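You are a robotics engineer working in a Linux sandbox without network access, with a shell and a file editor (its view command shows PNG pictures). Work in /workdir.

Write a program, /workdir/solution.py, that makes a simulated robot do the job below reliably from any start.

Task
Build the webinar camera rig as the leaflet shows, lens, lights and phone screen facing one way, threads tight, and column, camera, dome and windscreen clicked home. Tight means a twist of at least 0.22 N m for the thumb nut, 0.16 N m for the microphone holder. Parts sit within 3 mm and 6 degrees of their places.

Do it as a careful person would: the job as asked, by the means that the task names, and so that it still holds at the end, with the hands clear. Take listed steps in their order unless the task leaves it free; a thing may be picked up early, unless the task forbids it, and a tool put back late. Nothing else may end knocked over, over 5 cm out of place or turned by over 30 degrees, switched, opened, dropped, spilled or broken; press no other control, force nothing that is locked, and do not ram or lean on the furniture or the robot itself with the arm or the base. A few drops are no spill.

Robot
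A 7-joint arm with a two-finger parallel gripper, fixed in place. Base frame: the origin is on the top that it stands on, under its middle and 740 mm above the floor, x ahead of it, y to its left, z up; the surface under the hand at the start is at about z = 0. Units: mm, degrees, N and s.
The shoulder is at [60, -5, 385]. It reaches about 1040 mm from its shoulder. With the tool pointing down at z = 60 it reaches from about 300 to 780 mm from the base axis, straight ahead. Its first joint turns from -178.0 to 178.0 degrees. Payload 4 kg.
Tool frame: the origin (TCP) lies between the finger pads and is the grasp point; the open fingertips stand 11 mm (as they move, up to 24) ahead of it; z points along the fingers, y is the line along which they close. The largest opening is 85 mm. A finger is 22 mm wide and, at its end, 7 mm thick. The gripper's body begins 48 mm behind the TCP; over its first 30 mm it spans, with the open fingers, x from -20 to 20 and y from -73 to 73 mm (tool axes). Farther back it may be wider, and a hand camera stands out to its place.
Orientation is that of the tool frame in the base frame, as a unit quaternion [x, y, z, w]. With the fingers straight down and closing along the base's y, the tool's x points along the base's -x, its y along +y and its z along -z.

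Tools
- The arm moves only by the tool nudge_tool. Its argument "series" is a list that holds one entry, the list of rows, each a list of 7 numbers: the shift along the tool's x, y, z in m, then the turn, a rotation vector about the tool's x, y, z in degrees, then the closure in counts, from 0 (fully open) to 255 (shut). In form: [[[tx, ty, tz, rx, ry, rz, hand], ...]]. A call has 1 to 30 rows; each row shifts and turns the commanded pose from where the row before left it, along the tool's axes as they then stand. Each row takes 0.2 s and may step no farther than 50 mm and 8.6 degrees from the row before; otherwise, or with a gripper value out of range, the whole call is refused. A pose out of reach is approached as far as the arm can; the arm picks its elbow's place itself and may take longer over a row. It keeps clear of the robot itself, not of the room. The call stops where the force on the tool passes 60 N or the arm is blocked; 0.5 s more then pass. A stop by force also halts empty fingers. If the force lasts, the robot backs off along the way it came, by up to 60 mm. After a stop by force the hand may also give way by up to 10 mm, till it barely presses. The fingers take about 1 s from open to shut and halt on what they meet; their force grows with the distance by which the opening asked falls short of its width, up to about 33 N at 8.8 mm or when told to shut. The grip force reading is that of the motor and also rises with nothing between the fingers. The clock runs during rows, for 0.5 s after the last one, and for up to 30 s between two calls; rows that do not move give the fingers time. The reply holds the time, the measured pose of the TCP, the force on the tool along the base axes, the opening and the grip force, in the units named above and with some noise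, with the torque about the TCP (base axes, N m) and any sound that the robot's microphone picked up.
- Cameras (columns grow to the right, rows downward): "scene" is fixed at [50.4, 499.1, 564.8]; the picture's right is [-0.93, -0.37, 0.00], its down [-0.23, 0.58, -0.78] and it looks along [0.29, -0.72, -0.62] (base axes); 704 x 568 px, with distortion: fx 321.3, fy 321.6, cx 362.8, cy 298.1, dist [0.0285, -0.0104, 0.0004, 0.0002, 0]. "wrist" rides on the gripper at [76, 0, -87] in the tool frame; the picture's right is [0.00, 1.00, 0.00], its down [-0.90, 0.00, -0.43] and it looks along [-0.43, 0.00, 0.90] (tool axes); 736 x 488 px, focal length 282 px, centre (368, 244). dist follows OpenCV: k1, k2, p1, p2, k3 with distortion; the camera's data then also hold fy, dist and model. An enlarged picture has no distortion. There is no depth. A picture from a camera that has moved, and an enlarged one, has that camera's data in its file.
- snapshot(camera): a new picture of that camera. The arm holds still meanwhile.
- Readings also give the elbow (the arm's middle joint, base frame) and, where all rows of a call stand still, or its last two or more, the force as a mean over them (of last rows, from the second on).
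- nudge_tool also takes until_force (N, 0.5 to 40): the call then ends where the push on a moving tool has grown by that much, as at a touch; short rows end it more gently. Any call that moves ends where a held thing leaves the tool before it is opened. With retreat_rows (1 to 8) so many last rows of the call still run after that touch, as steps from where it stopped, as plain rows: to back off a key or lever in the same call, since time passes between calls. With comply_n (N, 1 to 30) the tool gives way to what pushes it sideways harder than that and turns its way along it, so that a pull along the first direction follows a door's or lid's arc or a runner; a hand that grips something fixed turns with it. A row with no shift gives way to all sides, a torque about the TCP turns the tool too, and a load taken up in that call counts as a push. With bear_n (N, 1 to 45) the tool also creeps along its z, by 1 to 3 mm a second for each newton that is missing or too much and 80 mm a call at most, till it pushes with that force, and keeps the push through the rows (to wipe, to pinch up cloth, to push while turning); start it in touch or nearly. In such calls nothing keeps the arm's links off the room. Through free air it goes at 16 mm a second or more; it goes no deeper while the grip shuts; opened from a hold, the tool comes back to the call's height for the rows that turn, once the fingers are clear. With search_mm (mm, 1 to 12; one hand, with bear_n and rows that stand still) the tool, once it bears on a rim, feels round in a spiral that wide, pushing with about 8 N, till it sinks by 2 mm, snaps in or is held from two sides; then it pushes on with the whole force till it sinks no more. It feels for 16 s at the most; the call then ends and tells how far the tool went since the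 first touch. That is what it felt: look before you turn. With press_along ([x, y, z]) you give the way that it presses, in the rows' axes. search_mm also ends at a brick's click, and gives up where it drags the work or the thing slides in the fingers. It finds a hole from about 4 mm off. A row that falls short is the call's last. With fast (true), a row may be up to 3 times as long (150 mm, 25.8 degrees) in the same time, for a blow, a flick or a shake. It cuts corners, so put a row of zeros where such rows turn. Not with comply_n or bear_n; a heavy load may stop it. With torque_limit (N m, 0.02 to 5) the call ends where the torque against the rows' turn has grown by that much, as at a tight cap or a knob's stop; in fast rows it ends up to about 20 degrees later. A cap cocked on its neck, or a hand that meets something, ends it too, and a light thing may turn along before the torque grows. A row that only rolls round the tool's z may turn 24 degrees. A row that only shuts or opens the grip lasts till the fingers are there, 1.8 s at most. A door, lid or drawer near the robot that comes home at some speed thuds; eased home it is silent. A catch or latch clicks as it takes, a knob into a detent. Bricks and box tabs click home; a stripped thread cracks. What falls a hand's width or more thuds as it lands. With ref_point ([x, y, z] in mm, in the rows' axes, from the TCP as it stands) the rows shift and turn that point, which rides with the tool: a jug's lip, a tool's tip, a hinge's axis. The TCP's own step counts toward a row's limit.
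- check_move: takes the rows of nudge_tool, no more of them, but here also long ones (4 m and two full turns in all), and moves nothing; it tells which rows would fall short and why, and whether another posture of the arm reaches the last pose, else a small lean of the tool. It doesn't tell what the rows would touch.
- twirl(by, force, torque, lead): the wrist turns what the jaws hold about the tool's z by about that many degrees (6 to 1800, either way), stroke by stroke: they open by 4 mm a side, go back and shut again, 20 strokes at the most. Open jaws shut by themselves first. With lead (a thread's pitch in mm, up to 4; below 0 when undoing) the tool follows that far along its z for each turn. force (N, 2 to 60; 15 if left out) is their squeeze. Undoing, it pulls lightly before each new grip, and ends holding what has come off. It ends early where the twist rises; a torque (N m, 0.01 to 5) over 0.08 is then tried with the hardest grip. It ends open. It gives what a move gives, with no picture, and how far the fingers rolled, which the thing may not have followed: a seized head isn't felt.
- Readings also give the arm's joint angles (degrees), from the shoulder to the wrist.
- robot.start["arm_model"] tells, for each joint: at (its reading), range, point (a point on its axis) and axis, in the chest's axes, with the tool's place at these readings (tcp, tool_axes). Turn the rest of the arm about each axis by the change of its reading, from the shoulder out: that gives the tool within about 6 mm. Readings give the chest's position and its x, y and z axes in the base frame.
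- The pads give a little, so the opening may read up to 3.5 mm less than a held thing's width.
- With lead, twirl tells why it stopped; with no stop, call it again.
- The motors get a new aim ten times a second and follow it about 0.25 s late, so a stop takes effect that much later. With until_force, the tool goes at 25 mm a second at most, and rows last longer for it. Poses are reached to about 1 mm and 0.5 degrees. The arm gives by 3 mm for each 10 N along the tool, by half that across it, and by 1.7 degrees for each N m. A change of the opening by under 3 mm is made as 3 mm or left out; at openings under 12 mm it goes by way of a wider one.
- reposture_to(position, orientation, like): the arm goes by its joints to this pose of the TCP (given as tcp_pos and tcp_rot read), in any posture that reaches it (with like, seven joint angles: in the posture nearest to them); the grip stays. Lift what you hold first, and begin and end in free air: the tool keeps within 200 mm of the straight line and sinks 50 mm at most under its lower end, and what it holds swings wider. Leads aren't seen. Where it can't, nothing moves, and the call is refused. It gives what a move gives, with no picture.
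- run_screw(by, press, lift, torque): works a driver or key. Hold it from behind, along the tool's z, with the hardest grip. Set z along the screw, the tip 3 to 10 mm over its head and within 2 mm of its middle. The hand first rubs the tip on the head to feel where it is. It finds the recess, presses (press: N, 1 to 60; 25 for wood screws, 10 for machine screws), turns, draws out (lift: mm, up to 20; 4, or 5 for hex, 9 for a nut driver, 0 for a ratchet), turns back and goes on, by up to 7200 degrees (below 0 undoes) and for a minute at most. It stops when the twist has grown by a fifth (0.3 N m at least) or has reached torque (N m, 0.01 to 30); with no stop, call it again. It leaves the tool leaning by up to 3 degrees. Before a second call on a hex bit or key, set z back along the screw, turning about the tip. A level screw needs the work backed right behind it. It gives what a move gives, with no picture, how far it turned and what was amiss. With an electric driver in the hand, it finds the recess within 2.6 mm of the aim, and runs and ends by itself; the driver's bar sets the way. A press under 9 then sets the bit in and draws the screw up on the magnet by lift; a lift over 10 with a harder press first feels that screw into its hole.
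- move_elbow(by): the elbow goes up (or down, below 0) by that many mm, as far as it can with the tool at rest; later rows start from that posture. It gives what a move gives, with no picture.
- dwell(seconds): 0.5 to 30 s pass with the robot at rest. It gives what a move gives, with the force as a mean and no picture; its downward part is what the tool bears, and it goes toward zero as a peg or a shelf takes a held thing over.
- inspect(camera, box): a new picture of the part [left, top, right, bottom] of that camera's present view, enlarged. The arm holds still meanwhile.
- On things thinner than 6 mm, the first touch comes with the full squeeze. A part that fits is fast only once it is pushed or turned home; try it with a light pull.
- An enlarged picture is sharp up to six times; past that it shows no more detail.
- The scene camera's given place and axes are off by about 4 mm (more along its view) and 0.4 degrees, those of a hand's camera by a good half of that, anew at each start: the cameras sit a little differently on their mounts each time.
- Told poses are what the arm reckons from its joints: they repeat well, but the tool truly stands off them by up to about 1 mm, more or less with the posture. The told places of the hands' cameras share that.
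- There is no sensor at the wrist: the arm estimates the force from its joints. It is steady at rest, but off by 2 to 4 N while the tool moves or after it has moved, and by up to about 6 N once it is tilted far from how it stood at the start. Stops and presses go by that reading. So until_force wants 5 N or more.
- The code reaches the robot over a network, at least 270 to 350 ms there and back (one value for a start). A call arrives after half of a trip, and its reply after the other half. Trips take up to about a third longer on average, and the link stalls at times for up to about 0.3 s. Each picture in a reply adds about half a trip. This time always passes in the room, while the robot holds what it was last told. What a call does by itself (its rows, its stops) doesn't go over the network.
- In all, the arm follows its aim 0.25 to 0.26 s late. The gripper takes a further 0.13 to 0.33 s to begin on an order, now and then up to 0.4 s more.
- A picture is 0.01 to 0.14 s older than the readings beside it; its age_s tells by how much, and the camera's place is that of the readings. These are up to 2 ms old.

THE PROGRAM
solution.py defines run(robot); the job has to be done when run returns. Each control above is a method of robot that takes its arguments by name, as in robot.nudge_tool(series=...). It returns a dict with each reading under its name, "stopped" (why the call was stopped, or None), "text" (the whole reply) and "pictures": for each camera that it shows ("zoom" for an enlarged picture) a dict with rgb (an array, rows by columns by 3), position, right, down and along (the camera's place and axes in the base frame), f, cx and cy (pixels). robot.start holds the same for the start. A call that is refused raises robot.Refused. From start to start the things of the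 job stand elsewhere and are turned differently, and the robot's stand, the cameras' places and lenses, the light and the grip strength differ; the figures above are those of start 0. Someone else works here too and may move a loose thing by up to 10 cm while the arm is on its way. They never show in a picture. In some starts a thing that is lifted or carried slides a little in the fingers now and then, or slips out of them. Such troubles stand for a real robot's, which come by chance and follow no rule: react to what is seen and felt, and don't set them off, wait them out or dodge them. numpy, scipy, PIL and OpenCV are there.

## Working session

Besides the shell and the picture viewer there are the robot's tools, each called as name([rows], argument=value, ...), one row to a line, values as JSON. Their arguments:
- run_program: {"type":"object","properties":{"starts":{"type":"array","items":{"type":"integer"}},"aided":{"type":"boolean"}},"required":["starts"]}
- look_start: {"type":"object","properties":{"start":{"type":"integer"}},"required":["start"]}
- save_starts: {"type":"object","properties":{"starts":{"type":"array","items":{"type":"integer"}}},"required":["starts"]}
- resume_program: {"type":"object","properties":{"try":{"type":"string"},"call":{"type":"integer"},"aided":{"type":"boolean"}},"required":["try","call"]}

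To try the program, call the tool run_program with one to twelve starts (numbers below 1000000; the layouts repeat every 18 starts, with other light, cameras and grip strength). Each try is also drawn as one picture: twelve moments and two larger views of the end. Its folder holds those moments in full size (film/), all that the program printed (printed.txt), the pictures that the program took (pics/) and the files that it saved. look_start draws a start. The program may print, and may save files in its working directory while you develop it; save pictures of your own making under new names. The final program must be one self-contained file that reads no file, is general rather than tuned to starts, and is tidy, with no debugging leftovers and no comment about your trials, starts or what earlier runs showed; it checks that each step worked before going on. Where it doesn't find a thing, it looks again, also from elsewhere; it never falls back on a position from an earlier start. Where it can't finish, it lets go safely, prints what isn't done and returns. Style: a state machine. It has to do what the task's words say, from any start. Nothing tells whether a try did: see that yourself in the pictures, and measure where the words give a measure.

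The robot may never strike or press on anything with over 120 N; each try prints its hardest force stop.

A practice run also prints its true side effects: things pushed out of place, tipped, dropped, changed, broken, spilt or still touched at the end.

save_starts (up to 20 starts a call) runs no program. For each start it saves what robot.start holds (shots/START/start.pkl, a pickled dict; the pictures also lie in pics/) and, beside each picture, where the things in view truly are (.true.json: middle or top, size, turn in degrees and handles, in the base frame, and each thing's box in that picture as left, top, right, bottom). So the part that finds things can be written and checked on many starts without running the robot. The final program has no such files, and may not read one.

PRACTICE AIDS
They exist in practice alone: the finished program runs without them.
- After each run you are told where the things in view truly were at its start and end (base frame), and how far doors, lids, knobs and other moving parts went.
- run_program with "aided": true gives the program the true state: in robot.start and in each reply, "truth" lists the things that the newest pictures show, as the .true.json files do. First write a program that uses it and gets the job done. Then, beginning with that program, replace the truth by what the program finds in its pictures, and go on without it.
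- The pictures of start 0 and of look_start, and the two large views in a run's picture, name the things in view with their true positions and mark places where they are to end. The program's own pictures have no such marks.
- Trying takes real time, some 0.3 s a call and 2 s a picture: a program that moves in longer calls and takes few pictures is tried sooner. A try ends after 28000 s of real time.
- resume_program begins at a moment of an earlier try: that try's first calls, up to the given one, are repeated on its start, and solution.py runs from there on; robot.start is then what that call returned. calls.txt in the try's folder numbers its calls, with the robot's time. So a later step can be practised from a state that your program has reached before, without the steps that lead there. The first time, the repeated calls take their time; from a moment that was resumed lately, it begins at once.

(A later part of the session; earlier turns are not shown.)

```bash
cd /workdir && cat src/i_motion.py
```

```text
# ------------------------------------------------------------------ motion

class Trouble(Exception):
    """A step didn't go as it should."""


class NoWay(Trouble):
    """The arm finds no way from where it is."""


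class Refusal(Trouble):
    """The robot refused a call."""


WIDE_WAY, NARROW_WAY = 15.0, 7.0  # the gap that a way should keep, and that it must


def densify(waypoints, mm=25.0, degrees=7.0):
    path = []
    for A, B in zip(waypoints, waypoints[1:]):
        count = int(max(np.linalg.norm(B[:3, 3] - A[:3, 3]) / mm, turn_between(A, B) / degrees)) + 1
        path.extend(blend(A, B, np.arange(1, count + 1) / count))


def closure_for(opening):
    return int(np.clip(round(255 * (1 - opening / FULL_OPENING)), 0, 255))


class Arm:
    """The robot's controls, in poses of the base frame."""

    def __init__(self, robot):
        self.robot, self.kin, self.mount = robot, Kinematics(robot.start), Mount()
        self.closure, self.load, self.sounds = 0, None, set()
        self.entered = self.wary = False
        self.note(robot.start)
        self.home = self.tool

    def note(self, reply):
        self.reply = reply
        self.tool = pose(Rotation.from_quat(reply["tcp_rot"]).as_matrix(), reply["tcp_pos"])
        self.q = np.array(reply["joint angles"], float)
        self.opening, self.force = reply["opening"], np.array(reply["ft_force"], float)
        return reply

    def call(self, control, **arguments):
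        try:
            reply = getattr(self.robot, control)(**arguments)
        except self.robot.Refused as refusal:
            raise Refusal(f"{control} was refused: {refusal}") from None
        self.sounds.update(re.findall(r"\w+", " ".join(re.findall(r"heard: (.*)", reply["text"]))))
        if "tcp_pos" in reply:
            self.note(reply)
        if self.load and "left the tool" in (reply.get("stopped") or ""):
            raise Trouble("the part has left the fingers")
        return reply

    def glide(self, path, **options):
        """Moves through the poses, one row each; ends early at a stop."""
        rows, before = [], self.tool
        for T in path:
            step = inverse(before) @ T
            rows.append([*(step[:3, 3] / 1000).tolist(),
                         *Rotation.from_matrix(step[:3, :3]).as_rotvec(degrees=True).tolist(), self.closure])
            before = T
        for first in range(0, len(rows), 30):
            if self.call("nudge_tool", series=[rows[first:first + 30]], **options)["stopped"]:
                break
        return self.reply

    def straight(self, *goals, mm=25.0, **options):
        return self.glide(densify([self.tool, *goals], mm), **options)

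    def settle(self, goal, mm=0.3, degrees=0.35, tries=3):
        for _ in range(tries):
            if np.linalg.norm(goal[:3, 3] - self.tool[:3, 3]) < mm and turn_between(goal, self.tool) < degrees:
                break
            self.straight(goal)

    def pause(self):
        self.glide([self.tool] * 5)

    def grip(self, opening):
        self.closure = closure_for(opening)
        return self.glide([self.tool])

    def enter(self, tool):
        """Goes the last stretch to a pose among things, feeling its way at the end."""
        self.entered = True
        self.straight(tool @ shift(z=-22))
        self.straight(tool, until_force=9)

    def leave(self):
        self.straight(self.tool @ BACK, mm=15)
        self.entered = False

    def twirl(self, torque):
        """Screws down what is between the fingers; gives the reason why that stopped, if any."""
        stop = self.call("twirl", by=1800, force=20, torque=torque, lead=THREAD_PITCH)["stopped"]
        self.closure = closure_for(self.opening)
        return stop or ""

    def bear(self, newtons, rows=8, **options):
        """Presses straight down."""
        return self.glide([self.tool] * rows, bear_n=newtons, press_along=(-self.tool[2, :3]).tolist(), **options)

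    def ease_off(self):
        """Takes the load off the tool, so that it doesn't spring forward when it lets go."""
        load = self.force[2]
        if load > 3:
            self.straight(moved(self.tool, 0.25 * (load - 2) * Z))

    def gaps(self, room, tools, postures=None):
        """How far the hand, its load and, if its postures are given, the arm stay from everything."""
        boxes = hand_boxes(round(self.opening), round(self.opening))
        gaps = room.hand_gaps(tools, boxes)
        for k, tool in enumerate(tools):
            gaps[k] = min(gaps[k], room.hand_gap(tool, boxes))
            if postures is not None:
                gaps[k] = min(gaps[k], room.arm_gap(self.kin.forward(postures[k])[1]))
            if self.load:
                shape, T = self.load[0], tool @ self.load[1]
                gaps[k] = min(gaps[k], room.thing_gap(shape, T), room.room_gap(apply(T, shape.cloud[::3])))
        return gaps

    def width(self, room, tools, postures):
        """The least gap on a path, but for its ends, where it is enough that the gap widens."""
        def narrowest():
            steps = np.linalg.norm(np.diff(tools[:, :2, 3], axis=0), axis=1) + 2 * turn_between(tools[1:], tools[:-1])
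            way = np.r_[0, np.cumsum(steps)]
            needed = np.minimum(min(gaps[0], 3) - 1 + 0.12 * way, min(gaps[-1], 3) - 1 + 0.12 * (way[-1] - way))
            return gaps[gaps < needed].min(initial=WIDE_WAY)

        gaps = self.gaps(room, tools, postures)
        tight = np.flatnonzero(gaps[1:] + gaps[:-1] < 27)
        if len(tight) and narrowest() > NARROW_WAY:
            finer = np.concatenate([blend(tools[k], tools[k + 1], (0.25, 0.5, 0.75)) for k in tight])
            places = np.repeat(tight + 1, 3)
            tools, gaps = np.insert(tools, places, finer, 0), np.insert(gaps, places, self.gaps(room, finer))
        return narrowest()

    def gate(self, tool, room):
        """The pose, drawn back along the fingers as far as it takes for the way up to be free."""
        for back in (0, 40, 80, 120):
            gaps = self.gaps(room, pose(None, np.arange(0, 230, 15)[:, None] * Z) @ tool @ shift(z=-back))
            if gaps.min() > min(gaps[0] - 2, 12):
                return tool @ shift(z=-back) if back else tool
        return tool

    def raised(self, tool, height, righting):
        """The pose, lifted to a height, turned downward by some degrees and drawn in as far as the arm's reach asks."""
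        down = swing(tool[:3, 2], -Z) * min(1, righting / (angle(tool[:3, 2], -Z) + 1e-6))
        T = moved(turned_about(tool, tool[:3, 3], down), max(0, height - tool[2, 3]) * Z)
        wrist = T[:3, 3] - self.kin.hand * T[:3, 2] - self.kin.shoulder
        reach = max(self.kin.upper + self.kin.fore - 15, np.linalg.norm(wrist - T[:3, 3] + tool[:3, 3]))
        excess = np.linalg.norm(wrist[:2]) - np.sqrt(max(reach ** 2 - wrist[2] ** 2, 1))
        return moved(T, -max(excess, 0) * unit(wrist * (1, 1, 0)))

    def crossing(self, start, end, q_end):
        """A straight way between two poses on which the tool turns as it would going by the joints."""
        count = int(max(np.abs(q_end - self.q).max() / 7, np.linalg.norm(end[:3, 3] - start[:3, 3]) / 40)) + 1
        shares = np.linspace(0, 1, count + 1)
        path = np.array([self.kin.forward(self.q + s * (q_end - self.q))[0] for s in shares])
        path[:, :3, :3] = blend(np.eye(4), end @ inverse(path[-1]), shares)[:, :3, :3] @ path[:, :3, :3]
        path[:, :3, 3] = start[:3, 3] + shares[:, None] * (end[:3, 3] - start[:3, 3])
        return list(path[1:])

    def ends(self, goal, then):
        """Postures at the goal from which the path `then` can be followed, the handiest first."""
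        postures, costs = (a[0] for a in self.kin.postures(goal[None]))
        costs = costs + np.abs(postures - self.q).max(1) / 150
        found = []
        for k in np.argsort(costs)[:np.isfinite(costs).sum()]:
            path = self.kin.follow(postures[k], [goal, *then])
            if path is not None:
                found.append(path[0])
            if len(found) == 3:
                break
        return found

    def ways(self, goal, room, then, floor):
        """Ways to a pose, the simpler and lower ones first: the tool's poses, the postures, and how to go."""
        ends, gates = self.ends(goal, then), [(self.gate(self.tool, room), self.gate(goal, room))]
        if gates[0][0] is not self.tool or gates[0][1] is not goal:
            gates.append((self.tool, goal))
        lowest = max(min(self.tool[2, 3], goal[2, 3]), floor)
        heights = [lowest] + [h for h in range(70, 480, 40) if h > lowest + 15]
        tilt = max(angle(T[:3, 2], -Z) for T in (self.tool, goal))
        rightings = [degrees for degrees in (0, 30, 70) if degrees < tilt + 15]
        for by, righting, q_end, (first, last), height in itertools.product(
                (self.way_by_rows, self.way_by_joints), rightings, ends, gates, heights):
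            up, down = [self.tool, first, self.raised(first, height, righting)], [self.raised(last, height, righting), last, goal]
            if way := by(up, down, q_end, then):
                yield way

    def travel(self, goal, room, then=(), floor=0):
        """Goes to a pose, in a posture that also serves the path `then`: by the first wide way, else by the widest."""
        widest, go = NARROW_WAY, None
        for tools, postures, going in self.ways(goal, room, then, floor):
            width = self.width(room, tools, postures)
            if width > widest + (go is not None):
                widest, go = width, going
            if widest > WIDE_WAY - 1:
                break
        if go is None or not go():
            return False
        self.wary = bool(self.reply["stopped"]) or np.linalg.norm(goal[:3, 3] - self.tool[:3, 3]) > 6
        if self.wary:
            raise Trouble(f"the arm fell short on its way ({self.reply['stopped']})")
        return True

    def withdraw(self, room):
        """Goes back to where the arm began, high over everything."""
        for _ in range(3):
            if self.travel(self.home, room, floor=OVER_ALL_PARTS):
                break
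            self.straight(self.raised(self.tool @ shift(z=-15), self.tool[2, 3] + 40, 15), until_force=8)

    def caution(self):
        """After a knock the next way is gone by feel."""
        return {"until_force": 14} if self.wary else {}

    def way_by_rows(self, up, down, q_end, then):
        path = densify([*up, *self.crossing(up[-1], down[0], q_end), *down[1:]])
        path = np.concatenate([up[:1], path])
        postures = self.kin.follow(self.q, [*path, *then])
        if postures is None or np.abs(postures[:, 2]).max() > max(abs(self.q[2]), abs(q_end[2])) + 35:
            return None
        bend = np.abs(postures[:, 5])
        if bend.min() < min(10, bend[0] - 1, bend[-1] - 1):
            return None

        def go():
            return self.glide([*thinned(path, *((35, 7) if self.load else (48, 8.4))), down[-1], down[-1]], **self.caution())

        return path, postures, go

    def way_by_joints(self, up, down, q_end, then):
        out, into = (np.concatenate([stretch[:1], densify(stretch)]) for stretch in (up, down))
        rising, falling = self.kin.follow(self.q, out), self.kin.follow(q_end, into[::-1])
        if rising is None or falling is None:
            return None
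        between = np.linspace(rising[-1], falling[-1], int(np.abs(falling[-1] - rising[-1]).max() / 4) + 2)
        tools = np.array([self.kin.forward(q)[0] for q in between])
        if tools[:, 2, 3].min() < min(up[-1][2, 3], down[0][2, 3]) - 40:
            return None

        def go():
            if np.allclose(up[-1], self.tool) or not self.straight(*up[1:], mm=35, **self.caution())["stopped"]:
                try:
                    self.call("reposture_to", position=down[0][:3, 3].tolist(), like=falling[-1].tolist(),
                              orientation=Rotation.from_matrix(down[0][:3, :3]).as_quat().tolist())
                except Refusal:
                    return False
            return self.reply["stopped"] or self.straight(*down[1:], down[-1], down[-1], mm=35, **self.caution())

        return np.concatenate([out, tools, into]), np.concatenate([rising, between, falling[::-1]]), go

    def view_from(self, tool):
        """A view without a picture, to tell what the hand camera would see."""
        eye = tool @ EYE
        blank = dict(self.robot.start["pictures"]["wrist"], position=eye[:3, 3], right=eye[:3, 0], down=eye[:3, 1],
                     along=eye[:3, 2])
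        return View(blank, tool, self.opening, self.mount)

    def photograph(self, points=None, tiles=1):
        """A picture; if points are given an enlarged one of these, joined from up to so many tiles."""
        if points is None:
            return View(self.call("snapshot", camera="wrist")["pictures"]["wrist"], self.tool, self.opening, self.mount)
        whole = self.view_from(self.tool)
        pixels = np.clip(whole.project(points)[0], 0, whole.size)
        low, high = pixels.min(0), pixels.max(0)
        grids = [np.array(g) for g in itertools.product((1, 2, 3), repeat=2) if g[0] * g[1] <= tiles]
        zooms = [min(6.0, *(whole.size * (0.92 * g + 0.08) / np.maximum(high - low, 1))) for g in grids]
        best = int(np.argmax([zoom - 0.05 * g.prod() for zoom, g in zip(zooms, grids)]))
        grid, size = grids[best], np.minimum(np.ceil(whole.size / zooms[best]), whole.size)
        extent = np.minimum(size * (0.92 * grid + 0.08), whole.size)
        corner = np.clip((low + high - extent) / 2, 0, whole.size - extent)
        pictures = []
        for cell in itertools.product(*map(range, grid)):
            at = np.floor(corner + (extent - size) * cell / np.maximum(grid - 1, 1))
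            reply = self.call("inspect", camera="wrist", box=[int(v) for v in (*at, *(at + size))])
            pictures.append(reply["pictures"]["zoom"])
        return View(joined(pictures), self.tool, self.opening, self.mount)


def thinned(path, mm, degrees):
    """The path after its first pose, in rows that are as long as is allowed."""
    steps = np.maximum(np.linalg.norm(np.diff(path[:, :3, 3], axis=0), axis=1) / mm,
                       turn_between(path[1:], path[:-1]) / degrees)
    way = np.r_[0, np.cumsum(steps + 1e-6)]
    rows = []
    for mark in np.linspace(0, way[-1], int(way[-1]) + 2)[1:]:
        k = min(np.searchsorted(way, mark), len(way) - 1)
        rows.append(blend(path[k - 1], path[k], [(mark - way[k - 1]) / (way[k] - way[k - 1])])[0])
    return rows


def joined(pictures):
    """One picture from overlapping tiles, their exposures evened out."""
    if len(pictures) == 1:
        return pictures[0]
    centres = np.array([(p["cx"], p["cy"]) for p in pictures])
    height, width = pictures[0]["rgb"].shape[:2]
    size = tuple(int(v) for v in np.ptp(centres, axis=0) + (width, height))
    feather = np.minimum.outer(*(np.minimum(np.arange(n), np.arange(n)[::-1]) + 0.01 for n in (height, width)))
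    total, weights = np.zeros((size[1], size[0], 3), np.float32), np.zeros(size[::-1], np.float32)
    for picture, centre in zip(pictures, centres):
        place = np.column_stack([np.eye(2), centres.max(0) - centre])
        tile = cv2.warpAffine(picture["rgb"].astype(np.float32), place, size, borderMode=cv2.BORDER_REPLICATE)
        weight = cv2.warpAffine(feather.astype(np.float32), place, size)
        both = (weight > 1) & (weights > 1)
        if both.any():
            tile *= np.median((total[both] / weights[both, None] + 1) / (tile[both] + 1), axis=0)
        total += tile * weight[..., None]
        weights += weight
    rgb = np.clip(total / np.maximum(weights, 1e-6)[..., None], 0, 255)
    return dict(pictures[0], rgb=rgb, cx=centres[:, 0].max(), cy=centres[:, 1].max())


def downward_tools(arm, room, point):
    """Tool poses that point straight down at a point, the handiest first."""
    tools = pose(None, point) @ turn(Z, np.arange(0, 360, 15)) @ turn(Y, 180)
    postures, costs = arm.kin.postures(tools)
    costs = np.min(costs + np.abs(postures - arm.q).max(2) / 150, 1)
    boxes = hand_boxes(round(arm.opening), round(arm.opening), sweep=STAND_OFF)
    gaps = np.array([room.hand_gap(tool, boxes, 10) for tool in tools])
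    costs += 8 * np.square(1 - gaps / 10)
    return tools[np.argsort(costs)[:min(np.isfinite(costs).sum(), 6)]]


def choose_vantage(arm, room, points, distance, earlier=(), steepest=50):
    """Tool poses from which the hand camera sees the points, and from another side than before."""
    target, rays = points.mean(0), sphere_points(260)
    rays = rays[angle(rays, -Z) < steepest]
    aim = unit(np.array([0, -0.3, 1]))
    eyes = np.array([turned_about(pose(None, target), target, swing(aim, ray)) for ray in rays])
    eyes = (eyes[:, None] @ turn(aim, np.arange(0, 360, 20)) @ pose(None, -distance * aim)).reshape(-1, 4, 4)
    tools = eyes @ inverse(EYE)
    postures, costs = arm.kin.postures(tools)
    costs = costs + np.abs(postures - arm.q).max(2) / 90 + turn_between(tools, arm.tool)[:, None] / 120
    sight = unit(eyes[:, :3, 3] - target)
    cost = costs.min(1) + np.square(angle(sight, Z) / (45 if earlier else 22)) + np.square(angle(tools[:, :3, 2], -Z) / 70)
    for eye in earlier:
        cost += 8 * np.square(np.maximum(1 - angle(sight, eye - target) / 48, 0))
    blank = arm.view_from(inverse(EYE))
    pixels = blank.project(apply(inverse(eyes), (points[:, None] + points).reshape(-1, 3) / 2))[0]
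    cost += 25 * (1 - np.mean(blank.in_frame(pixels) * sample(blank.free, pixels), 1))
    for k in np.argsort(cost)[:min(np.isfinite(cost).sum(), 200)]:
        clear_from = min(np.linalg.norm(points - target, axis=1).max() + 25, 0.9 * distance)
        line = target + np.linspace(clear_from, distance, 16)[:, None] * sight[k]
        if np.linalg.norm(room.near(line, 25)[::4, None] - line, axis=2).min(initial=99) < 16:
            continue
        if arm.gaps(room, tools[k:k + 1], postures[k, [costs[k].argmin()]])[0] >= 18:
            yield tools[k]
```

```bash
cd /workdir && cat src/n_builder.py src/m_steps.py
```

```text
# ------------------------------------------------------------ state machine

class Builder:
    """Each state is a method that does one thing, checks it and returns the next state."""

    PATIENCE = {"setbacks": 12, "moves": 12, "clearings": 2, "aims": 6, "searches": 3, "screwings": 4, "presses": 3,
                "rightings": 3}

    def __init__(self, robot):
        self.arm = Arm(robot)
        self.bench = Bench(self.arm)
        self.rig = {"base": self.bench.base}
        self.step = self.part = self.move = self.held = self.gripped = None
        self.drift = np.eye(4)
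        self.clearing = self.stuck = False
        self.tries = collections.Counter()

    def run(self, state):
        while state:
            try:
                state = state()
            except Trouble as trouble:
                print(f"{self.step.name if self.step else 'survey'}: {trouble}")
                self.stuck = isinstance(trouble, NoWay)
                state = self.recover if state != self.finish else None

    def may_try(self, what):
        self.tries[self.step, what] += 1
        return self.tries[self.step, what] <= self.PATIENCE[what]

    # ---- what is where

    def goals(self):
        """Where every part is to end, going by the parts that are built in already."""
        goals = {name: thing.pose for name, thing in self.rig.items()}
        for step in STEPS:
            goals.setdefault(step.name, goals[step.on] @ step.place)
        return goals

    def seat(self):
        return self.goals()[self.step.name]

    def loose(self):
        return [t for t in self.bench.parts if t not in self.rig.values()]

    def planner(self, part, step):
        goals = self.goals()
        coming = [(SHAPES[s.kind], goals[s.name]) for s in STEPS[:STEPS.index(step)] if s.name not in self.rig]
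        return Planner(self.arm, self.bench, part, step, goals[step.name], coming)

    def turn_of(self, part):
        """The last step that is still to come for a part of this kind."""
        return [step for step in STEPS if step.kind == part.kind and step.name not in self.rig][-1]

    def bystanders(self):
        """The loose parts that may be put out of the way."""
        return [t for t in self.loose() if t is not self.part and t.pose is not None and not t.racked
                and self.tries[self.turn_of(t), "clearings"] < self.PATIENCE["clearings"]]

    def clear(self, part):
        self.part, self.step, self.clearing = part, self.turn_of(part), True
        self.may_try("clearings")
        return self.find

    def destination(self):
        """Where the held part is to go, turned as planned."""
        return self.drift @ self.seat() @ self.move.end_spin if self.move.final else self.move.end

    def in_hand(self):
        return self.arm.tool @ self.held

    def height(self):
        """How far the held part is over its destination."""
        return (self.in_hand() - self.destination())[2, 3]

    def carrying(self, held):
        self.held, self.arm.load = held, None if held is None else (self.part.shape, held)

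    def check_grip(self):
        self.part.last_seen = apply(self.in_hand(), self.part.shape.middle)
        if self.arm.opening < self.move.empty:
            self.carrying(None)
            self.arm.entered = False
            raise Trouble("the part has slipped out")

    def see_held(self, view=None):
        """Finds out how the part sits in the fingers; after every other failure it is readier to believe in a slide."""
        arm, shape, doubtful = self.arm, self.part.shape, self.tries[self.step, "searches"] % 2
        self.check_grip()
        if self.part.kind == FOAM:
            shape = shape.squashed(self.gripped[1, :3], arm.opening)
        view = view or arm.photograph(apply(self.in_hand(), shape.box(10)))
        evidence = self.bench.evidence([view], self.part.last_seen)[0]
        T, slid = fit_held(shape, view.tool @ self.gripped, evidence, SLIGHT_LEAD if doubtful else SURE_LEAD,
                           self.move.askew, [(t.shape, self.drift @ t.pose) for t in self.rig.values()])
        self.carrying(inverse(view.tool) @ T)
        if slid and not doubtful:
            self.gripped = self.held

    # ---- states: choosing and fetching

    def survey(self):
        self.bench.survey()
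        return self.choose

    def choose(self):
        self.step, self.clearing = next((step for step in STEPS if step.name not in self.rig), None), False
        if self.step is None:
            return self.finish
        self.part = min((t for t in self.loose() if t.kind == self.step.kind),
                        key=lambda t: np.inf if t.pose is None else np.linalg.norm(t.middle - self.seat()[:3, 3]))
        for other in self.bystanders():
            if self.planner(other, self.turn_of(other)).will_be_in_the_way():
                return self.clear(other)
        return self.find

    def find(self):
        part, bench = self.part, self.bench
        if part.pose is None:
            bench.look_for(part)
        if part.pose is not None and not part.views and not part.racked:
            bench.examine(part)
        if part.pose is None:
            raise Trouble("the part isn't to be seen")
        part.searches = 0
        return self.plan

    def plan(self):
        if not self.may_try("moves"):
            return self.finish
        self.bench.follow_leaflet()
        planner, self.drift = self.planner(self.part, self.step), np.eye(4)
        self.move = planner.clear_away() if self.clearing else planner.onward()
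        if self.move is None and not self.clearing and (other := planner.hindrance(self.bystanders())):
            return self.clear(other)
        self.move = self.move or planner.haul()
        if self.move is None and self.clearing:
            return self.choose
        if self.move is None:
            self.part.doubt()
            raise Trouble("there is no way to take the part")
        return self.reach

    def reach(self):
        arm, part, move = self.arm, self.part, self.move
        grasp = move.start_spin @ move.grasp
        tool = part.pose @ grasp
        arm.grip(move.width + 2 * move.slack)
        if not arm.travel(tool @ BACK, self.bench.room(), [tool, moved(tool, LIFT * Z)]):
            part.shun(move)
            raise NoWay("no clear way to the part")
        if not self.bench.confirm(part, arm.photograph(part.frame(8))):
            part.doubt()
            raise Trouble("the part has moved")
        tool = part.pose @ grasp
        arm.enter(tool)
        if np.linalg.norm(arm.tool[:3, 3] - tool[:3, 3]) > 2.5:
            part.shun(move)
            part.doubt()
            raise Trouble("the hand met something on its way in")
        return self.take

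    def take(self):
        arm, part, move = self.arm, self.part, self.move
        arm.grip(0)
        part.doubt()
        if not (move.empty if move.askew or part.kind == FOAM else 0.7 * move.width - 2) < arm.opening < move.width + 4:
            part.shun(move)
            raise Trouble(f"the fingers closed to {arm.opening:.1f} mm")
        move.start = part.pose @ move.start_spin
        held = inverse(arm.tool) @ move.start
        self.gripped = held if move.askew else squeezed(held, move.grasp)
        self.carrying(self.gripped)
        part.pose, part.clicked, part.tight = None, False, False
        return self.lift

    def lift(self):
        """Draws the part straight up, and farther if it has slid down in the fingers meanwhile."""
        arm, move = self.arm, self.move
        over_seat = np.linalg.norm((move.start - self.seat())[:2, 3]) < 10
        for _ in range(3):
            rise = max(LIFT, over_seat * (self.step.depth + HOVER)) - (self.in_hand() - move.start)[2, 3]
            if rise < 3.5:
                break
            lifted = moved(arm.tool, min(rise, 60) * Z)
            arm.straight(lifted, mm=5, until_force=14)
            if lifted[2, 3] - arm.tool[2, 3] > 5:
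                self.part.pose = self.in_hand()
                self.carrying(None)
                self.part.shun(move)
                raise Trouble("the part is stuck")
            self.see_held()
        return self.carry

    def bring(self, goal, rise):
        """Takes the held part to some height over a pose, if there is a way."""
        tool = goal @ inverse(self.held)
        return self.arm.travel(moved(tool, (rise + 6) * Z), self.bench.room(), [tool, tool @ BACK])

    def carry(self):
        """Goes to the planned place, with the part turned as planned or in any other way that is as good."""
        move, planner = self.move, self.planner(self.part, self.step)
        clear = self.step.rest + 3 if move.final else 1
        poses = moved(self.destination(), clear * Z) @ spins(self.part.kind)
        for T in itertools.islice(planner.placings(self.held, poses, move.end_slack, 1.5 * (np.arange(len(poses)) > 0)), 4):
            T = moved(T, -clear * Z)
            if self.bring(T, self.step.depth + HOVER if move.final else REST_RISE):
                move.end, move.end_spin = T, pose(self.seat()[:3, :3].T @ T[:3, :3])
                return self.align if move.final else self.put_down
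        raise Trouble("no clear way with the part")

    def set_down(self):
        """Goes to some free place with a part that can't get where it was meant to."""
        move = self.move
        self.part.shun(move)
        self.see_held()
        move.final, move.end_slack = False, 5
        for move.end in itertools.islice(self.planner(self.part, self.step).set_downs(self.held, move.end_slack), 8):
            if self.bring(move.end, REST_RISE):
                return self.put_down
        raise NoWay("no place to put the part down")

    def swerves(self, tool):
        """Whether a pose is too far from the tool's to go there without planning the way."""
        return np.linalg.norm((tool - self.arm.tool)[:2, 3]) > 12 or turn_between(tool, self.arm.tool) > 10

    def put_down(self):
        arm = self.arm
        self.see_held()
        tool = self.move.end @ inverse(self.held)
        if self.swerves(tool):
            return self.carry if self.may_try("aims") else self.finish
        arm.settle(moved(tool, REST_RISE * Z), 0.5, 1)
        arm.straight(moved(tool, -3 * Z), mm=2, until_force=5)
        self.check_grip()
        arm.ease_off()
        return self.let_go

    # ---- states: building in

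    def align(self):
        arm, step = self.arm, self.step
        for _ in range(3):
            site = apply(self.seat(), CORNERS * (28, 28, 8) + Z * min(step.depth, 20))
            view = arm.photograph(np.vstack([site, apply(self.in_hand(), self.part.shape.box(4))]), tiles=2)
            self.see_held(view)
            self.drift = self.bench.track(self.rig.values(), view, site.mean(0), (self.part.shape, self.in_hand()))
            target = moved(self.destination(), (step.depth + 3) * Z)
            if self.swerves(target @ inverse(self.held)):
                return self.carry if self.may_try("aims") else self.set_down
            near = np.linalg.norm((target - self.in_hand())[:2, 3]) < 1 and turn_between(target, self.in_hand()) < 1.5
            arm.settle(target @ inverse(self.held))
            if near:
                break
        return self.slip_on if step.kind == FOAM else self.insert

    def slip_on(self):
        """Lets foam spring back right over its seat, so that its hole is round again, and strokes it down."""
        arm, tool = self.arm, self.destination() @ inverse(self.held)
        arm.straight(moved(tool, (self.step.depth - 0.5) * Z), mm=2)
        self.check_grip()
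        arm.load = None
        arm.sounds.clear()
        for opening in np.linspace(arm.opening, self.move.width - 1, 5)[1:]:
            arm.grip(opening)
            arm.pause()
        arm.straight(moved(tool, self.step.rest * Z), mm=2, until_force=10)
        self.part.clicked = "snap" in arm.sounds
        return self.let_go

    def work_in(self):
        """Pushes a part that has caught on its way in; if it won't sink, feels round for the hole and squares it again."""
        arm, home, before = self.arm, self.step.rest + 2.5, np.inf
        while home < self.height() < before - 1:
            before = self.height()
            arm.bear(PLAIN_PUSH)
        if self.height() > home:
            arm.bear(PLAIN_PUSH, search_mm=3.5)
            arm.straight(pose(self.destination()[:3, :3], self.in_hand()[:3, 3]) @ inverse(self.held), until_force=10)
        self.see_held()

    def insert(self):
        arm, step = self.arm, self.step
        arm.sounds.clear()
        arm.straight(moved(self.destination() @ inverse(self.held), -3 * Z), mm=2.5, until_force=7)
        if self.height() > step.rest + 2.5:
            self.work_in()
        self.check_grip()
        aside, height, lean = misfit(self.part.shape, self.destination(), self.in_hand())
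        if height < min(step.rest + 4.5, step.depth - 1.5) and aside < 6 and lean < 9:
            return self.push_home
        arm.straight(moved(arm.tool, max(step.depth + HOVER - height, HOVER) * Z), mm=5, until_force=15)
        if not self.may_try("searches"):
            raise Trouble("the part doesn't go in")
        return self.align

    def push_home(self):
        arm = self.arm
        if self.step.click and "snap" not in arm.sounds:
            arm.bear(self.step.click, rows=15)
        self.part.clicked = "snap" in arm.sounds
        arm.ease_off()
        return self.let_go

    def let_go(self):
        arm, part = self.arm, self.part
        part.pose, part.offered = self.in_hand(), self.move.final
        self.carrying(None)
        arm.grip(self.move.width + 2 * self.move.end_slack)
        arm.leave()
        return self.check if self.move.final else self.choose if self.clearing else self.find

    def check(self):
        """Looks how the part sits, and at what is still to be done to it."""
        part, step = self.part, self.step
        seat = nearest_spin(part.kind, self.seat(), part.pose)
        if not self.bench.look_at_seat(part, seat, step.depth):
            part.doubt()
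            raise Trouble("the part isn't on its seat")
        aside, height, lean = misfit(part.shape, seat, part.pose)
        entered = aside < 2.5 and lean < 5 and height < max(step.rest + 5, step.depth - 4)
        if entered and step.twist and (not part.tight or height > 2.2) and self.may_try("screwings"):
            return self.screw
        if entered and not step.twist and (height > 2.5 or (step.click and not part.clicked)) and self.may_try("presses"):
            return self.press
        if not entered or height > 2.5 or (sway(part.shape, seat, part.pose) > 2 and not step.click and self.may_try("rightings")):
            part.offered = False
            raise Trouble(f"the part sits {aside:.1f} mm aside, {height:.1f} mm high and {lean:.1f} degrees askew")
        self.bench.settle(part, seat)
        part.pose = part.pose @ inverse(seat) @ self.seat()
        self.rig[step.name] = part
        return self.choose

    def from_above(self, point, opening):
        """Brings the fingers, pointing down, over a point."""
        arm, room = self.arm, self.bench.room()
        arm.grip(opening)
        for tool in downward_tools(arm, self.bench.room(self.part), point):
            if arm.travel(tool @ BACK, room, [tool]):
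                return tool
        raise NoWay("no clear way from above")

    def screw(self):
        arm, part, pinch = self.arm, self.part, HANDLING[self.part.kind][2][0]
        reach_down = min(pinch.size[2] - 1.5, 24)
        point = apply(part.pose, part.shape.middle * Z) * (1, 1, 0) + Z * (
            part.pose[2, 3] + part.shape.high[2] - reach_down + fingertip(pinch.width))
        tool = self.from_above(point, pinch.width + 10)
        arm.enter(tool)
        arm.settle(tool)
        for _ in range(4):
            stop = arm.twirl(1.4 * self.step.twist)
            if stop:
                break
        part.tight = "twist" in stop
        arm.grip(pinch.width + 10)
        arm.leave()
        return self.check

    def press(self):
        arm, part = self.arm, self.part
        tool = self.from_above(apply(part.pose, part.shape.high * Z) + fingertip(0) * Z, 0)
        arm.sounds.clear()
        arm.enter(moved(tool, -3 * Z))
        if "snap" not in arm.sounds:
            arm.bear((self.step.click or PLAIN_PUSH) + 4 * self.tries[self.step, "presses"], rows=20)
        part.clicked = "snap" in arm.sounds or self.tries[self.step, "presses"] > 1
        arm.leave()
        return self.check

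    # ---- states: when something goes wrong, and the end

    def recover(self):
        arm = self.arm
        if not self.may_try("setbacks"):
            return self.finish
        if self.held is not None:
            arm.pause()
            self.check_grip()
        elif arm.entered:
            arm.grip(max(arm.opening, self.move.width) + 2 * self.move.slack)
            arm.leave()
        if self.step is None:
            return self.survey
        if self.stuck:
            arm.withdraw(self.bench.room())
        return self.set_down if self.held is not None else self.check if self.part.offered else self.find

    def finish(self):
        arm, missing = self.arm, [step.name for step in STEPS if step.name not in self.rig]
        print("Not done: " + ", ".join(missing) if missing else "The rig is built.")
        if self.held is not None:
            arm.straight(moved(arm.tool, -arm.tool[2, 3] * Z), mm=5, until_force=5)
            self.carrying(None)
            arm.grip(self.move.width + 2 * self.move.slack)
        if arm.entered:
            arm.leave()
        if self.bench.base.pose is not None:
            arm.withdraw(self.bench.room())


def run(robot):
    builder = Builder(robot)
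    builder.run(builder.survey)
# ------------------------------------------------------ the leaflet's steps

class Step:
    """A part goes on another at a place in that one's frame, the last `depth` mm of its way down in contact.

    When it is in, but not yet clicked, screwed or let go, it stands `rest` mm over its place.
    `click` is the push in N that clicks it home, `twist` the torque in N m that makes it tight.
    """

    def __init__(self, name, kind, on, place, depth, rest=0, click=0, twist=None):
        self.name, self.kind, self.on, self.place = name, kind, on, shift(*place)
        self.depth, self.rest, self.click, self.twist = depth, rest, click, twist


STEPS = [
    Step("microphone holder", "holder", "base", (-85, -40, 16), 11, 4, twist=0.16),
    Step("column", "column", "base", (0, 45, 8), 28, 2, click=32),
    Step("crossbar", "crossbar", "column", (0, 0, 124), 31),
    Step("washer", "washer", "column", (0, 0, 134), 21, 7),
    Step("thumb nut", "nut", "column", (0, 0, 139), 16, 6.5, twist=0.22),
    Step("camera", "camera", "crossbar", (0, -58, 1), 9, 2, click=32),
    Step("dome", "dome", "camera", (0, 0, 49), 7, 1.5, click=32),
    Step("left light", "light", "crossbar", (-115, 0, 1), 17),
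    Step("right light", "light", "crossbar", (115, 0, 1), 17),
    Step("left diffuser", "diffuser", "left light", (0, -4.8, 23), 50),
    Step("right diffuser", "diffuser", "right light", (0, -4.8, 23), 50),
    Step("cradle", "cradle", "base", (80, -40, 7), 9),
    Step("microphone", "microphone", "microphone holder", (0, 0, 16), 24),
    Step("phone", "phone", "cradle", (0, 0, 9), 25),
    Step("windscreen", "windscreen", "microphone", (0, 0, 62), 26, 2, click=12),
]
THREAD_PITCH = 1.25
PLAIN_PUSH = 9
```

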